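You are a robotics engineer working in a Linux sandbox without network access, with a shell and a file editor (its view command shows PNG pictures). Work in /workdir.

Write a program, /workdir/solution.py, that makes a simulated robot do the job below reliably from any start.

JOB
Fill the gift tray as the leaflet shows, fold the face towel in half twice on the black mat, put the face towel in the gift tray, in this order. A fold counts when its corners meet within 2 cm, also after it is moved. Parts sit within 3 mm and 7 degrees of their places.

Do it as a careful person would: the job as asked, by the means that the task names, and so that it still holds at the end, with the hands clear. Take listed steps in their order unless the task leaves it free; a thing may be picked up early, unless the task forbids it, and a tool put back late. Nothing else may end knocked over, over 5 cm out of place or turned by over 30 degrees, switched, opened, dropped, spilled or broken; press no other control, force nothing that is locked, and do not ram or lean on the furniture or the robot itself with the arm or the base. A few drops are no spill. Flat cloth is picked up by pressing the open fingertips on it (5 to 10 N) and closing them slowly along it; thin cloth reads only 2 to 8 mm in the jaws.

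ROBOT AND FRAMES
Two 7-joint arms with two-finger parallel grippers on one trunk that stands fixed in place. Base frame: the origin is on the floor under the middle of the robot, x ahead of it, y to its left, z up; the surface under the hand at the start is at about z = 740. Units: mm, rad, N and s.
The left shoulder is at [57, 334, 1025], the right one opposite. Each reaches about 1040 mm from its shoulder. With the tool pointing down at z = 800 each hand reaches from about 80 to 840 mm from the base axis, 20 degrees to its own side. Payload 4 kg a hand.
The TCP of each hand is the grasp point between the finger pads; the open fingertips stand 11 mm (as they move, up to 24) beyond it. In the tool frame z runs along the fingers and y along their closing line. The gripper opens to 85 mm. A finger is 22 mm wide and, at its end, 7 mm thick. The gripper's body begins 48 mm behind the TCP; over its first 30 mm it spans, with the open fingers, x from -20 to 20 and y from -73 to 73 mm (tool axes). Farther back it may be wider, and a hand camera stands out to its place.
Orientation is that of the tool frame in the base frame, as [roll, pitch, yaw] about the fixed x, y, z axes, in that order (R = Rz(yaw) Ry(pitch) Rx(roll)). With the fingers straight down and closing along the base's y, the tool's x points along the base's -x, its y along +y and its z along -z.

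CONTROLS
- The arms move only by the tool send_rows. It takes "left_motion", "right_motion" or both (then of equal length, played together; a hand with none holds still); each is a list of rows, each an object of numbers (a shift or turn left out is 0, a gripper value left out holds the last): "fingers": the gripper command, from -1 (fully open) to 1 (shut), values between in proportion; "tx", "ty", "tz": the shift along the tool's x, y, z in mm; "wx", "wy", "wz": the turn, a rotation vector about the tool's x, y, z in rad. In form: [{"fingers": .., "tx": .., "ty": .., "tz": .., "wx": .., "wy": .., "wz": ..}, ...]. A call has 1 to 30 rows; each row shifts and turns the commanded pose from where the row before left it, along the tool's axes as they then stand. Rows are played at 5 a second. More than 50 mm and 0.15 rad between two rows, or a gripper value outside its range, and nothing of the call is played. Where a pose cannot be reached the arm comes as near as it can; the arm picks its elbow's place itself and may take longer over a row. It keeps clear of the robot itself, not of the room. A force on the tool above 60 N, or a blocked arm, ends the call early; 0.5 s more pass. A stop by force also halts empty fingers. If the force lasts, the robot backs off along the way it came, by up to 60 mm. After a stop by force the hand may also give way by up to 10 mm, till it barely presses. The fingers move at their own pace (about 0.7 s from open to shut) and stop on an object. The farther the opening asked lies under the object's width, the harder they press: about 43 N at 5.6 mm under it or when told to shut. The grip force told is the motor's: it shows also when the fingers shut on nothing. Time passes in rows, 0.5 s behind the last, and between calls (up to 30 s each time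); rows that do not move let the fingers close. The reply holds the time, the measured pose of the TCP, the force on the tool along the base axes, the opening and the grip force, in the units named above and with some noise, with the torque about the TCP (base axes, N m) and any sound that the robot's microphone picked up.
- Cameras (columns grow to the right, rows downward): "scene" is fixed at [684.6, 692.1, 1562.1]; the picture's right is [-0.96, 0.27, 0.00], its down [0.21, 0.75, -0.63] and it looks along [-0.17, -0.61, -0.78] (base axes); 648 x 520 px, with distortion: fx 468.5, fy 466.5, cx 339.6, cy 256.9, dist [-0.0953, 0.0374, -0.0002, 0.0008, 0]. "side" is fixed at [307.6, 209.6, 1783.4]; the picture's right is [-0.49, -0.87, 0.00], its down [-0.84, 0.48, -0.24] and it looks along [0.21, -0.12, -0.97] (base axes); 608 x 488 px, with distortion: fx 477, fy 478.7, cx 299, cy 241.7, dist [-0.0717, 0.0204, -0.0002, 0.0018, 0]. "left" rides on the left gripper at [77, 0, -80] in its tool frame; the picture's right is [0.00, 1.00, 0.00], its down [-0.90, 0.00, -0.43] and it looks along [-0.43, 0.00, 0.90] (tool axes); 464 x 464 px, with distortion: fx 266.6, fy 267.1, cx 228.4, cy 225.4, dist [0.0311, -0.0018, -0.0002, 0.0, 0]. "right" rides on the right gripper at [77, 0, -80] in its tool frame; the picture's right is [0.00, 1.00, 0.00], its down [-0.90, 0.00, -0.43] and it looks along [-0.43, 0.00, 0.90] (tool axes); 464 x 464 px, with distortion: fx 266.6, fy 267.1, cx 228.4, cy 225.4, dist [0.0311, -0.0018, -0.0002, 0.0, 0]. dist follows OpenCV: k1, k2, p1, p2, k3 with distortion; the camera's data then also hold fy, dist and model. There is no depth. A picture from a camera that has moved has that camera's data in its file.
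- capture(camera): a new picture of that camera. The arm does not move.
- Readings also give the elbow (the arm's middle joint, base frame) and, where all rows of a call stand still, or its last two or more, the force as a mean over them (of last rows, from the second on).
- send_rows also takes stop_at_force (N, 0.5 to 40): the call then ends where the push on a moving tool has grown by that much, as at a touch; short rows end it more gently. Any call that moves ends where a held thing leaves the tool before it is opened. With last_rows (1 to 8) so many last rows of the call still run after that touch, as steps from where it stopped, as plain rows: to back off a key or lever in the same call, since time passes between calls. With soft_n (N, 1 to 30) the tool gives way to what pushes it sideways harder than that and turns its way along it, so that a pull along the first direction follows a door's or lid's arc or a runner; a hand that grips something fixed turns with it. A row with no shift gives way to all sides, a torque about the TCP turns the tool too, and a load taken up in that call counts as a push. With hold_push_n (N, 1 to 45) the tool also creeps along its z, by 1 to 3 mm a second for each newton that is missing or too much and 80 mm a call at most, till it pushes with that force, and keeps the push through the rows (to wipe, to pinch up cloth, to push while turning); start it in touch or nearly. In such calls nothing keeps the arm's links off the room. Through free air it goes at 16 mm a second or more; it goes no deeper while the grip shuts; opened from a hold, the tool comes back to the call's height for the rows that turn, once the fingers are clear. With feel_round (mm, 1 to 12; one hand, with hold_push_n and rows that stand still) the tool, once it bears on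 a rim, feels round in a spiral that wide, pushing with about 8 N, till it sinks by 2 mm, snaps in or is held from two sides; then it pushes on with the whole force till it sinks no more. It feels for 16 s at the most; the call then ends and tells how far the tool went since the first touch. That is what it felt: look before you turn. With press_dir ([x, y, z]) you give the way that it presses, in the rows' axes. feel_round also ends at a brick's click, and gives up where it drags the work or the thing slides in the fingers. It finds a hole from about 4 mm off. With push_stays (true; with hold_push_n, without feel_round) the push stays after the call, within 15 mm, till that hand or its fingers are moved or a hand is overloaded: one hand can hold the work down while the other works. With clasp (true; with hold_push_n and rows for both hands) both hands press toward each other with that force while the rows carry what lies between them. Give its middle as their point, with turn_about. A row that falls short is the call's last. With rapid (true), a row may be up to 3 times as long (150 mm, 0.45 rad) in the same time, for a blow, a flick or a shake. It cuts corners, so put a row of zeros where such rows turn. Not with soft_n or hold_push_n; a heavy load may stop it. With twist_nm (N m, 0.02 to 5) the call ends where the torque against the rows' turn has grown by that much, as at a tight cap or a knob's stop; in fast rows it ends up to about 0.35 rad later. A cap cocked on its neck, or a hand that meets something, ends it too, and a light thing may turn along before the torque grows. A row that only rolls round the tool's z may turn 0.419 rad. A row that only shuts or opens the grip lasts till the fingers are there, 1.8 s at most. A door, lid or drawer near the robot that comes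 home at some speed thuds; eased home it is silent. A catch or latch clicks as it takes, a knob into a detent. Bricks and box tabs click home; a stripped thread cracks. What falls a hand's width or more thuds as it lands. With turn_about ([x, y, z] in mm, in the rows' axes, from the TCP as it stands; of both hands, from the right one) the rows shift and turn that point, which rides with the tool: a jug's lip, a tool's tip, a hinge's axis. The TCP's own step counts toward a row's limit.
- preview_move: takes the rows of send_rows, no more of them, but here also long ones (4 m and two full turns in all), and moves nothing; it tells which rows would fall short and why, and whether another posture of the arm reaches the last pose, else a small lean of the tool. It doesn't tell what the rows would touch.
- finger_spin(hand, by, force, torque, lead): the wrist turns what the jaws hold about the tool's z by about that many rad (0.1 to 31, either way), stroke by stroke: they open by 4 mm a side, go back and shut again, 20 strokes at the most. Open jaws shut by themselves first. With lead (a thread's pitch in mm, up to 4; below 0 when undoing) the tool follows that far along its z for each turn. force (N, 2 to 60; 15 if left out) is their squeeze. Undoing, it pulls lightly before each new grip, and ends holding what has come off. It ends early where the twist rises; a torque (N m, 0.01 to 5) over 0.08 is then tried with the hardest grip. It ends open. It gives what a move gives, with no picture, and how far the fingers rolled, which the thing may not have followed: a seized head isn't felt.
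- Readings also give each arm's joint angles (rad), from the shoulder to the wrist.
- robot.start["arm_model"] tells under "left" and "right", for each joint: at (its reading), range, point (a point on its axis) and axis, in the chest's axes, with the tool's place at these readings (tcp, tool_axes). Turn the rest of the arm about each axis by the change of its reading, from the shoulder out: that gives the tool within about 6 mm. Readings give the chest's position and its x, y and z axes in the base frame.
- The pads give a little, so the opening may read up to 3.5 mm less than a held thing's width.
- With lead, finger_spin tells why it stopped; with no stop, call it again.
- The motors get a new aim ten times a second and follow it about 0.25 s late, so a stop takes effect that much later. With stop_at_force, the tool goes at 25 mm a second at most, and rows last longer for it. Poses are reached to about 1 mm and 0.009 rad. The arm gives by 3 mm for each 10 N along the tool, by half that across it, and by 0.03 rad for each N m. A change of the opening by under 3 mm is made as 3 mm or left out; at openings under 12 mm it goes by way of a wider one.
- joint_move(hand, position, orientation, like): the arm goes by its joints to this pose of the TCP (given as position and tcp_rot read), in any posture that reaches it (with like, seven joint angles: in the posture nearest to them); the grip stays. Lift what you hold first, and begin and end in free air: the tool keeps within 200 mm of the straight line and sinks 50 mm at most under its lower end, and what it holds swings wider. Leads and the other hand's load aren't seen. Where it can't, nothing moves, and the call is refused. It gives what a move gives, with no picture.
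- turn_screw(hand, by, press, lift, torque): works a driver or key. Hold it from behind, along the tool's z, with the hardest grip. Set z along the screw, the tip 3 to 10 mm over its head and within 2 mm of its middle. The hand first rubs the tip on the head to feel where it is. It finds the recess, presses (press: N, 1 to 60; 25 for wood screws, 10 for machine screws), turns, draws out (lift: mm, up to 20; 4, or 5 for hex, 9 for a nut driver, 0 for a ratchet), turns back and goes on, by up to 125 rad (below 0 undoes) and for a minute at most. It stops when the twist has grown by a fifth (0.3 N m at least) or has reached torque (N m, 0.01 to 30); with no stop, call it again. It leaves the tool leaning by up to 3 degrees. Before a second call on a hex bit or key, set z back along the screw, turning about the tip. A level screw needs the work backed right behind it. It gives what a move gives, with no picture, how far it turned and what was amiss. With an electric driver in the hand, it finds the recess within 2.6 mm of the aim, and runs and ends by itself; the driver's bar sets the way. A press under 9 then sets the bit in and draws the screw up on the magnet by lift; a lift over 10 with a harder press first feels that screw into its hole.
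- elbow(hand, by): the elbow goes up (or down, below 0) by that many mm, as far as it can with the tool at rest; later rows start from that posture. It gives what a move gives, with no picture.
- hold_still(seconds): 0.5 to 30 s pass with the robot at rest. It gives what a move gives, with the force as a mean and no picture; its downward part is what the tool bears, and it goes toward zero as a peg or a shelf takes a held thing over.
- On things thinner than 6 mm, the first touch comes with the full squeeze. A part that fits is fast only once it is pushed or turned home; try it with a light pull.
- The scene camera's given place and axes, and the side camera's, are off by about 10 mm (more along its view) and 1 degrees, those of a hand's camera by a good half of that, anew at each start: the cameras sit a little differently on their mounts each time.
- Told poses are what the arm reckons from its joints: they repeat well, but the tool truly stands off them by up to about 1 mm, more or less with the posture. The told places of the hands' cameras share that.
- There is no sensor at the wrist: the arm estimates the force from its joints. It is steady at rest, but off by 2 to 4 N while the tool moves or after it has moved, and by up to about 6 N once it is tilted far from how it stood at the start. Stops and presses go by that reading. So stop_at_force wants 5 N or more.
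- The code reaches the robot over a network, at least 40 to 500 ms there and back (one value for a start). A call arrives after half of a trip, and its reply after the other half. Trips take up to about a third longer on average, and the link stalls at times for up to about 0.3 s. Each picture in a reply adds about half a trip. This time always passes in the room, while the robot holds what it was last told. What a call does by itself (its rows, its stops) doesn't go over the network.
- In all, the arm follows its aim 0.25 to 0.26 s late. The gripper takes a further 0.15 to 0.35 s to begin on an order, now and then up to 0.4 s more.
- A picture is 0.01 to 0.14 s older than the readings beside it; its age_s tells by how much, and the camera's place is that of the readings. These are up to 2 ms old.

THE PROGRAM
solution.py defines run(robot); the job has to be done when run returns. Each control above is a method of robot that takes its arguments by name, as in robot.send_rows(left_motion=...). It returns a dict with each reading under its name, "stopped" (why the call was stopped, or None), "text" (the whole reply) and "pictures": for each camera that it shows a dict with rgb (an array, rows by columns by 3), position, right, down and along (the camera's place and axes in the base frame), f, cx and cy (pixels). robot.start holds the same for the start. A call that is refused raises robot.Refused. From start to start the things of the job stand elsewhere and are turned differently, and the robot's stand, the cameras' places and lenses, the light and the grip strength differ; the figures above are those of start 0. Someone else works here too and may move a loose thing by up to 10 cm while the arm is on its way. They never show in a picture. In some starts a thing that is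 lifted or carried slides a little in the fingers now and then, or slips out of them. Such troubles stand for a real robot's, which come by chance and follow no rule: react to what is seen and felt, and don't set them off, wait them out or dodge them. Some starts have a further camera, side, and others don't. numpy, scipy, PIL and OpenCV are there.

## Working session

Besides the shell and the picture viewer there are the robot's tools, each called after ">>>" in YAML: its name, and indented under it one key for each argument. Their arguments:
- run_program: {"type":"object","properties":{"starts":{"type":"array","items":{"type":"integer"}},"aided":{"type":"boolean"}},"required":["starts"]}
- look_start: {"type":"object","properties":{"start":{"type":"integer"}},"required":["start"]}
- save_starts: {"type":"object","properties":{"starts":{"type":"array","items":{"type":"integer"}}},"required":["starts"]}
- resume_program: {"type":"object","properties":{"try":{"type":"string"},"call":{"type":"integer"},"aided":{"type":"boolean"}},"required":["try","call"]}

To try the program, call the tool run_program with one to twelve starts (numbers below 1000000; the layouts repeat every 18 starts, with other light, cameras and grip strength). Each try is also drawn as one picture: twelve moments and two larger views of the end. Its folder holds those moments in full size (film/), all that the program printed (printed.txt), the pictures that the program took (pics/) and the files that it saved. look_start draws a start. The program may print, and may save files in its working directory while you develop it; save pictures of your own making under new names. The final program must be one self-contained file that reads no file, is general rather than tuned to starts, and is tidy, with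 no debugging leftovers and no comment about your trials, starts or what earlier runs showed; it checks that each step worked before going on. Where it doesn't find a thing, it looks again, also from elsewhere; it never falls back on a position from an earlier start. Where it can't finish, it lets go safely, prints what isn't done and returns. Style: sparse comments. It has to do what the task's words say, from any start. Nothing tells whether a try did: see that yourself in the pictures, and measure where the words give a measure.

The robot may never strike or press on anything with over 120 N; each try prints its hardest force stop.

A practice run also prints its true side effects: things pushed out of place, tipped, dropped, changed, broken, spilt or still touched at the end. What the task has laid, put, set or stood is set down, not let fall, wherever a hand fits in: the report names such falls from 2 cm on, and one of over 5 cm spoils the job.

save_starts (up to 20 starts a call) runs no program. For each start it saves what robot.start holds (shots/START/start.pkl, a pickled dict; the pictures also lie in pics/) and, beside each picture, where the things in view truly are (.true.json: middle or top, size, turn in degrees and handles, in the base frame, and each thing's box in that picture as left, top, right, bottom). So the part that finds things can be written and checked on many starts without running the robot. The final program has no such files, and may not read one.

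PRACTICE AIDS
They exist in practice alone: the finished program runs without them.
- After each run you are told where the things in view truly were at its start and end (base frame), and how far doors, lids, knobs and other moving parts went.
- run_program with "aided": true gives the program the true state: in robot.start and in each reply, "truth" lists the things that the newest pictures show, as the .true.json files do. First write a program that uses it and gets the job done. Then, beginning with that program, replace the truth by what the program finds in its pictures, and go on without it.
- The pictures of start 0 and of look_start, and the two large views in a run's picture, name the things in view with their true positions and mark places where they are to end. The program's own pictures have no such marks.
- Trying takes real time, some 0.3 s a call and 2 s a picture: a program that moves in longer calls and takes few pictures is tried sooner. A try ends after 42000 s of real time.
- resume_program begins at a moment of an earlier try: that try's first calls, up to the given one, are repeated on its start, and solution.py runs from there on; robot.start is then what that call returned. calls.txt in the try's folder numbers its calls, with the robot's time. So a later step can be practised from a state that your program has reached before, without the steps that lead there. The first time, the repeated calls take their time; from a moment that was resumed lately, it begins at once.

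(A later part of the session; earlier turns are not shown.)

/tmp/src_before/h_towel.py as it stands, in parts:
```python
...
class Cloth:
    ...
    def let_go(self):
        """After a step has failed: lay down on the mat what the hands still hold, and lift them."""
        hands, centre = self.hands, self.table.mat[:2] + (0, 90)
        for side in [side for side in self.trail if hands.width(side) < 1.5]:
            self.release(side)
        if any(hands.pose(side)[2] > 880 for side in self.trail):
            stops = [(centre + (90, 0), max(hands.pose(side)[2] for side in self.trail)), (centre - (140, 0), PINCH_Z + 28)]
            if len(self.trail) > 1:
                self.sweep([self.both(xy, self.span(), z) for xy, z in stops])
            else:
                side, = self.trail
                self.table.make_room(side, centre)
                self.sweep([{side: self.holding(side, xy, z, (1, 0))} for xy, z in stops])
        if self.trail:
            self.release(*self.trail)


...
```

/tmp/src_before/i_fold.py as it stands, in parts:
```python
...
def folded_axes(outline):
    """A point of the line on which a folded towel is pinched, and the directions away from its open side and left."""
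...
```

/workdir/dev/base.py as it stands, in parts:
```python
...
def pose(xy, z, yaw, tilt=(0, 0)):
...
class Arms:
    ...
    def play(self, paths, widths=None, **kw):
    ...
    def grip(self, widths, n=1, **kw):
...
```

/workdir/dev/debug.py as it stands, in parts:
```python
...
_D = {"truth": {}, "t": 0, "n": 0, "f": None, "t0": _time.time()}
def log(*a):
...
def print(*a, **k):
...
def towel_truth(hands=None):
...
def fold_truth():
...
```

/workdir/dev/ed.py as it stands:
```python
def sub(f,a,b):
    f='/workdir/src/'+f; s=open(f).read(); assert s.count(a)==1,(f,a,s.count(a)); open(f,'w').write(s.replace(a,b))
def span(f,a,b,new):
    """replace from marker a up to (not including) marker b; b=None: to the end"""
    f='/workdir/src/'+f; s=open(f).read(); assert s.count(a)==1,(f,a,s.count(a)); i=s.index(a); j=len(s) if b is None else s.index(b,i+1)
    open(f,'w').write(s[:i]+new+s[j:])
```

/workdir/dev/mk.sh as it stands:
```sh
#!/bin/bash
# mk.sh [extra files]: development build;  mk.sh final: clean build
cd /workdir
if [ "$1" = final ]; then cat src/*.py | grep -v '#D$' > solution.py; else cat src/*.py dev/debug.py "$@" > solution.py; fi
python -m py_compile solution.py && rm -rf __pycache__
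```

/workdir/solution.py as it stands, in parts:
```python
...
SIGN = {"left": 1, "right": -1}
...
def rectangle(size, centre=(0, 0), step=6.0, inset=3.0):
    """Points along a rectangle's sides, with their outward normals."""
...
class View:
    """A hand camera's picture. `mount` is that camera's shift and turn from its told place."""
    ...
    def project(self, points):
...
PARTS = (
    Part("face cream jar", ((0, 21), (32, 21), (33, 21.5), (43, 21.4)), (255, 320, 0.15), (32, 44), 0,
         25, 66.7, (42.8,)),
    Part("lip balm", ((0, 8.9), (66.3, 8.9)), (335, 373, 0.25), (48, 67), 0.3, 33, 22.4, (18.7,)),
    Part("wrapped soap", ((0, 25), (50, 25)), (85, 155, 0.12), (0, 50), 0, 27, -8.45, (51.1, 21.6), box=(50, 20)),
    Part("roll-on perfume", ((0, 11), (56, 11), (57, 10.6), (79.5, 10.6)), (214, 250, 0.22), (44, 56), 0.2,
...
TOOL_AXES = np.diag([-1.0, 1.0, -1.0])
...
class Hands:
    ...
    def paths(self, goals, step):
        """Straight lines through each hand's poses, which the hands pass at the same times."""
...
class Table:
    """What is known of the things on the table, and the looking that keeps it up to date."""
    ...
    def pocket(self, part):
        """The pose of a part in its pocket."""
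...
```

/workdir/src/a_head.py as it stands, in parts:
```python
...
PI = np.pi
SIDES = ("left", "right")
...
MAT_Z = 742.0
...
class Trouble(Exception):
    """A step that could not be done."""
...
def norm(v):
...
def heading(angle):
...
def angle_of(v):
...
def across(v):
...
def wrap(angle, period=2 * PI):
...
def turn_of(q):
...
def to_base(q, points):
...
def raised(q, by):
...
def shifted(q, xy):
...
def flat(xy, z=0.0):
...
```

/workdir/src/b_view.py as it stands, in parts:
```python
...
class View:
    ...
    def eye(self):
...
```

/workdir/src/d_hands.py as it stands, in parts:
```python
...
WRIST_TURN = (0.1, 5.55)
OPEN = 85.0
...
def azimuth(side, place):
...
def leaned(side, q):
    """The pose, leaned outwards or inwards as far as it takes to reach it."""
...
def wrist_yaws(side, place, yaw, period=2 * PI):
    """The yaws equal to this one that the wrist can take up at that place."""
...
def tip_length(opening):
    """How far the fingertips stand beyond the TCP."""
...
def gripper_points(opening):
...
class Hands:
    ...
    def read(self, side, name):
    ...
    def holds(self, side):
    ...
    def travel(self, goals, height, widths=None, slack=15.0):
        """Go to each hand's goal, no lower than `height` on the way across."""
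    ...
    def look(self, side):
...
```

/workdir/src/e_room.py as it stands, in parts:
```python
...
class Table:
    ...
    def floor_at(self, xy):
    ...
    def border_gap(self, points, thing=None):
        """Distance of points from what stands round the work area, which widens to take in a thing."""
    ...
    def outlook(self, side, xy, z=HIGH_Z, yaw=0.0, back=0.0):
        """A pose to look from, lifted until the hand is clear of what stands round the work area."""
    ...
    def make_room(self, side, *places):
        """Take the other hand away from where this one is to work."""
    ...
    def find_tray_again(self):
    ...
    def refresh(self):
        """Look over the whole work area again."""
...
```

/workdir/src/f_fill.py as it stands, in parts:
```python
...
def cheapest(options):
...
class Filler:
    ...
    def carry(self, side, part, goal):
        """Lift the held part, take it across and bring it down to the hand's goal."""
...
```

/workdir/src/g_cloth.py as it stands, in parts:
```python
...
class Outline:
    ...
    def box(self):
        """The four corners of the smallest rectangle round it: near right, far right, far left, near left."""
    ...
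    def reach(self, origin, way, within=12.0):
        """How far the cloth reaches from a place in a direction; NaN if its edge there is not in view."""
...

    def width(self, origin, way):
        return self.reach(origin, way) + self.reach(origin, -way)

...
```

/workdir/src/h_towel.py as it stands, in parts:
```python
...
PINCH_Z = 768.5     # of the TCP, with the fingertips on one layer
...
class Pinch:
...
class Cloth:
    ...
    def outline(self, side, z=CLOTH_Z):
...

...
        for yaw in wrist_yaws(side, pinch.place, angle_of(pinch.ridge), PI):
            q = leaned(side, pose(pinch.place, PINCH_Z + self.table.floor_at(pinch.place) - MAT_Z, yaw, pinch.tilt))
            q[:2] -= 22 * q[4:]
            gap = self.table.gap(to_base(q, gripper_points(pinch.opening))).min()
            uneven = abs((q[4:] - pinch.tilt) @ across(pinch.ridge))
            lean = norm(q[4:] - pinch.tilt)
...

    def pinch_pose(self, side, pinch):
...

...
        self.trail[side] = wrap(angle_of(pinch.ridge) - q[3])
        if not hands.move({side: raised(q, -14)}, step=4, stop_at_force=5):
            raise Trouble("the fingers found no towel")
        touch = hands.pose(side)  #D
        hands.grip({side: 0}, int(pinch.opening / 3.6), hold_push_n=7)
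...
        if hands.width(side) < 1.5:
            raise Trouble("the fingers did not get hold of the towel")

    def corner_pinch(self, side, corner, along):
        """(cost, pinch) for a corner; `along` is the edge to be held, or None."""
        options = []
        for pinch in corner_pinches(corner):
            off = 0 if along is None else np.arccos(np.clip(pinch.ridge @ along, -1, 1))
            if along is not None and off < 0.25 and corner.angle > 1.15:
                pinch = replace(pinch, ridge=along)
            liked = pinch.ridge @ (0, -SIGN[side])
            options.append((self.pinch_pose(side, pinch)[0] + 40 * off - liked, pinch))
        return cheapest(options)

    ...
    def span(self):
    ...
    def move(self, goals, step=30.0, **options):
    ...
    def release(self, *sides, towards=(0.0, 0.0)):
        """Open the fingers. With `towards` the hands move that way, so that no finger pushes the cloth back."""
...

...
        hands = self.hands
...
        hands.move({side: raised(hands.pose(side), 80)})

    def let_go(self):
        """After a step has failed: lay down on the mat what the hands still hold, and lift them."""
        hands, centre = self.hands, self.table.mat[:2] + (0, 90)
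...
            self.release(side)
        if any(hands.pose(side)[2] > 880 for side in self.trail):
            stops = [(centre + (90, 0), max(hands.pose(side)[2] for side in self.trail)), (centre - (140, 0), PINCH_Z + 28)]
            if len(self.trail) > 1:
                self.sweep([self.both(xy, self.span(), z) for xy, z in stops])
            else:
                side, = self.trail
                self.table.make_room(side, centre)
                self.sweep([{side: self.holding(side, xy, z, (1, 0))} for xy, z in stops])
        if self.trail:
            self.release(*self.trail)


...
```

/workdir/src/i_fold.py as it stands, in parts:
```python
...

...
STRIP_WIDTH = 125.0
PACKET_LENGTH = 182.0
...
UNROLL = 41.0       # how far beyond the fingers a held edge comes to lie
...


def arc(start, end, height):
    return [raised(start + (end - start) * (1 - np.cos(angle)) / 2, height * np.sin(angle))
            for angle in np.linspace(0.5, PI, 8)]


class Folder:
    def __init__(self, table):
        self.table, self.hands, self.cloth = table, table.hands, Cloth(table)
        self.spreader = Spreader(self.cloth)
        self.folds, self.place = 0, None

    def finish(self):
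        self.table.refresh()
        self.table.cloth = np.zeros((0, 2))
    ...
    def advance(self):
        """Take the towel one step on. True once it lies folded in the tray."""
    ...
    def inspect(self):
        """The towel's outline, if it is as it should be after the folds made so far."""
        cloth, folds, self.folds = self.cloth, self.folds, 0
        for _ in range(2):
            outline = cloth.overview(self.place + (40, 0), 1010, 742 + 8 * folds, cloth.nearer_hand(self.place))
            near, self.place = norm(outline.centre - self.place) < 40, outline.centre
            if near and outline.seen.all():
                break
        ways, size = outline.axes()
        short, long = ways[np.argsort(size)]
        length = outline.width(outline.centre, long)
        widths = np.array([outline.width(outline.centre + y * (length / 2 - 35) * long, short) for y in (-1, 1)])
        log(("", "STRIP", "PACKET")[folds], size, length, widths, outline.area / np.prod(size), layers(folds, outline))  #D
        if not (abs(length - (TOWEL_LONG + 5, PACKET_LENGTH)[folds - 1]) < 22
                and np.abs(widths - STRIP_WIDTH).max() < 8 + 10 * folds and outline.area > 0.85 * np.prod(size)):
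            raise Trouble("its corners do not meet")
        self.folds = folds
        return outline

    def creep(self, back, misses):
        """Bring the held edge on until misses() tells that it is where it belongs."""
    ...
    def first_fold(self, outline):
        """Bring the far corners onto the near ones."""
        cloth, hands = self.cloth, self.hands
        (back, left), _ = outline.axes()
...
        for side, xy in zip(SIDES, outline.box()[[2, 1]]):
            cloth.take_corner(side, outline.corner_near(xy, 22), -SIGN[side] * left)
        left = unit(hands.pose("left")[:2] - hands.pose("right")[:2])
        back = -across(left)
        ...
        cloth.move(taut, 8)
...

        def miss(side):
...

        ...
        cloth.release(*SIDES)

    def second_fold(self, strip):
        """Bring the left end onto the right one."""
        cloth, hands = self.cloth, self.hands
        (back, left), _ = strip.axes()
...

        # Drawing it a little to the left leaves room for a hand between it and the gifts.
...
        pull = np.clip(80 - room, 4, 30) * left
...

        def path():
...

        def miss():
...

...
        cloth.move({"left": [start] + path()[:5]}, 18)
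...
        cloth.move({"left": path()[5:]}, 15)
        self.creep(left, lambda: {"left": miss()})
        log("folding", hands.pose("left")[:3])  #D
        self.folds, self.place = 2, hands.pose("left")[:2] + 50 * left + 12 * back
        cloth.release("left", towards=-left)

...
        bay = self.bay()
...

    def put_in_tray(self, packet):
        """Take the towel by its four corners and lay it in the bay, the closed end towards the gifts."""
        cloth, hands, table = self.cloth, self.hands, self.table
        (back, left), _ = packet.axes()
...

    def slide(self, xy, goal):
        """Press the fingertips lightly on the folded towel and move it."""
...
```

View /workdir/view/a.png

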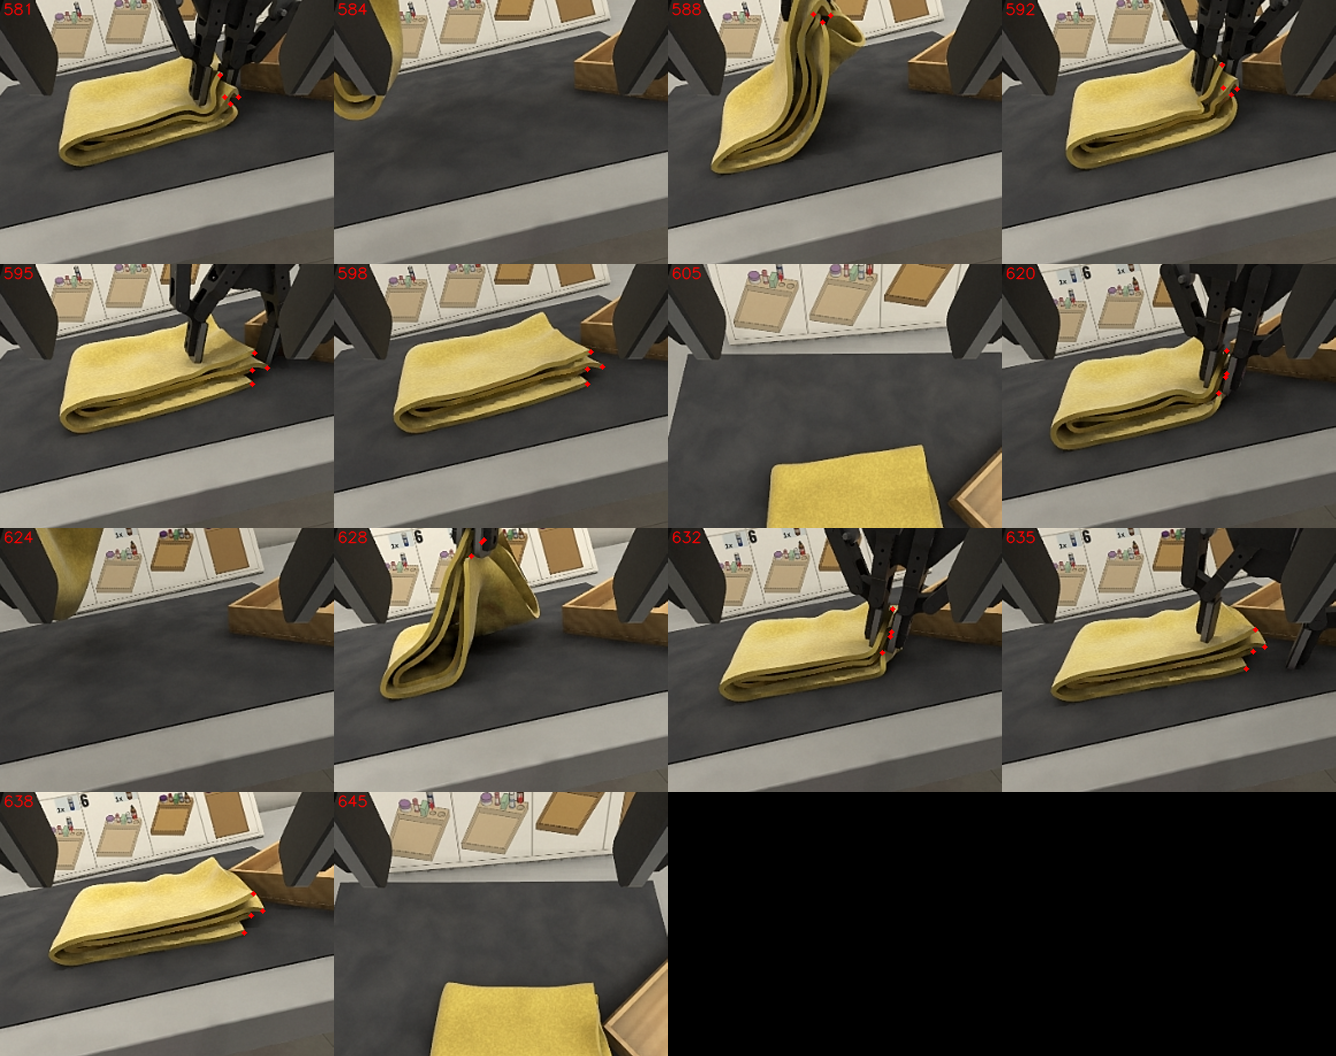

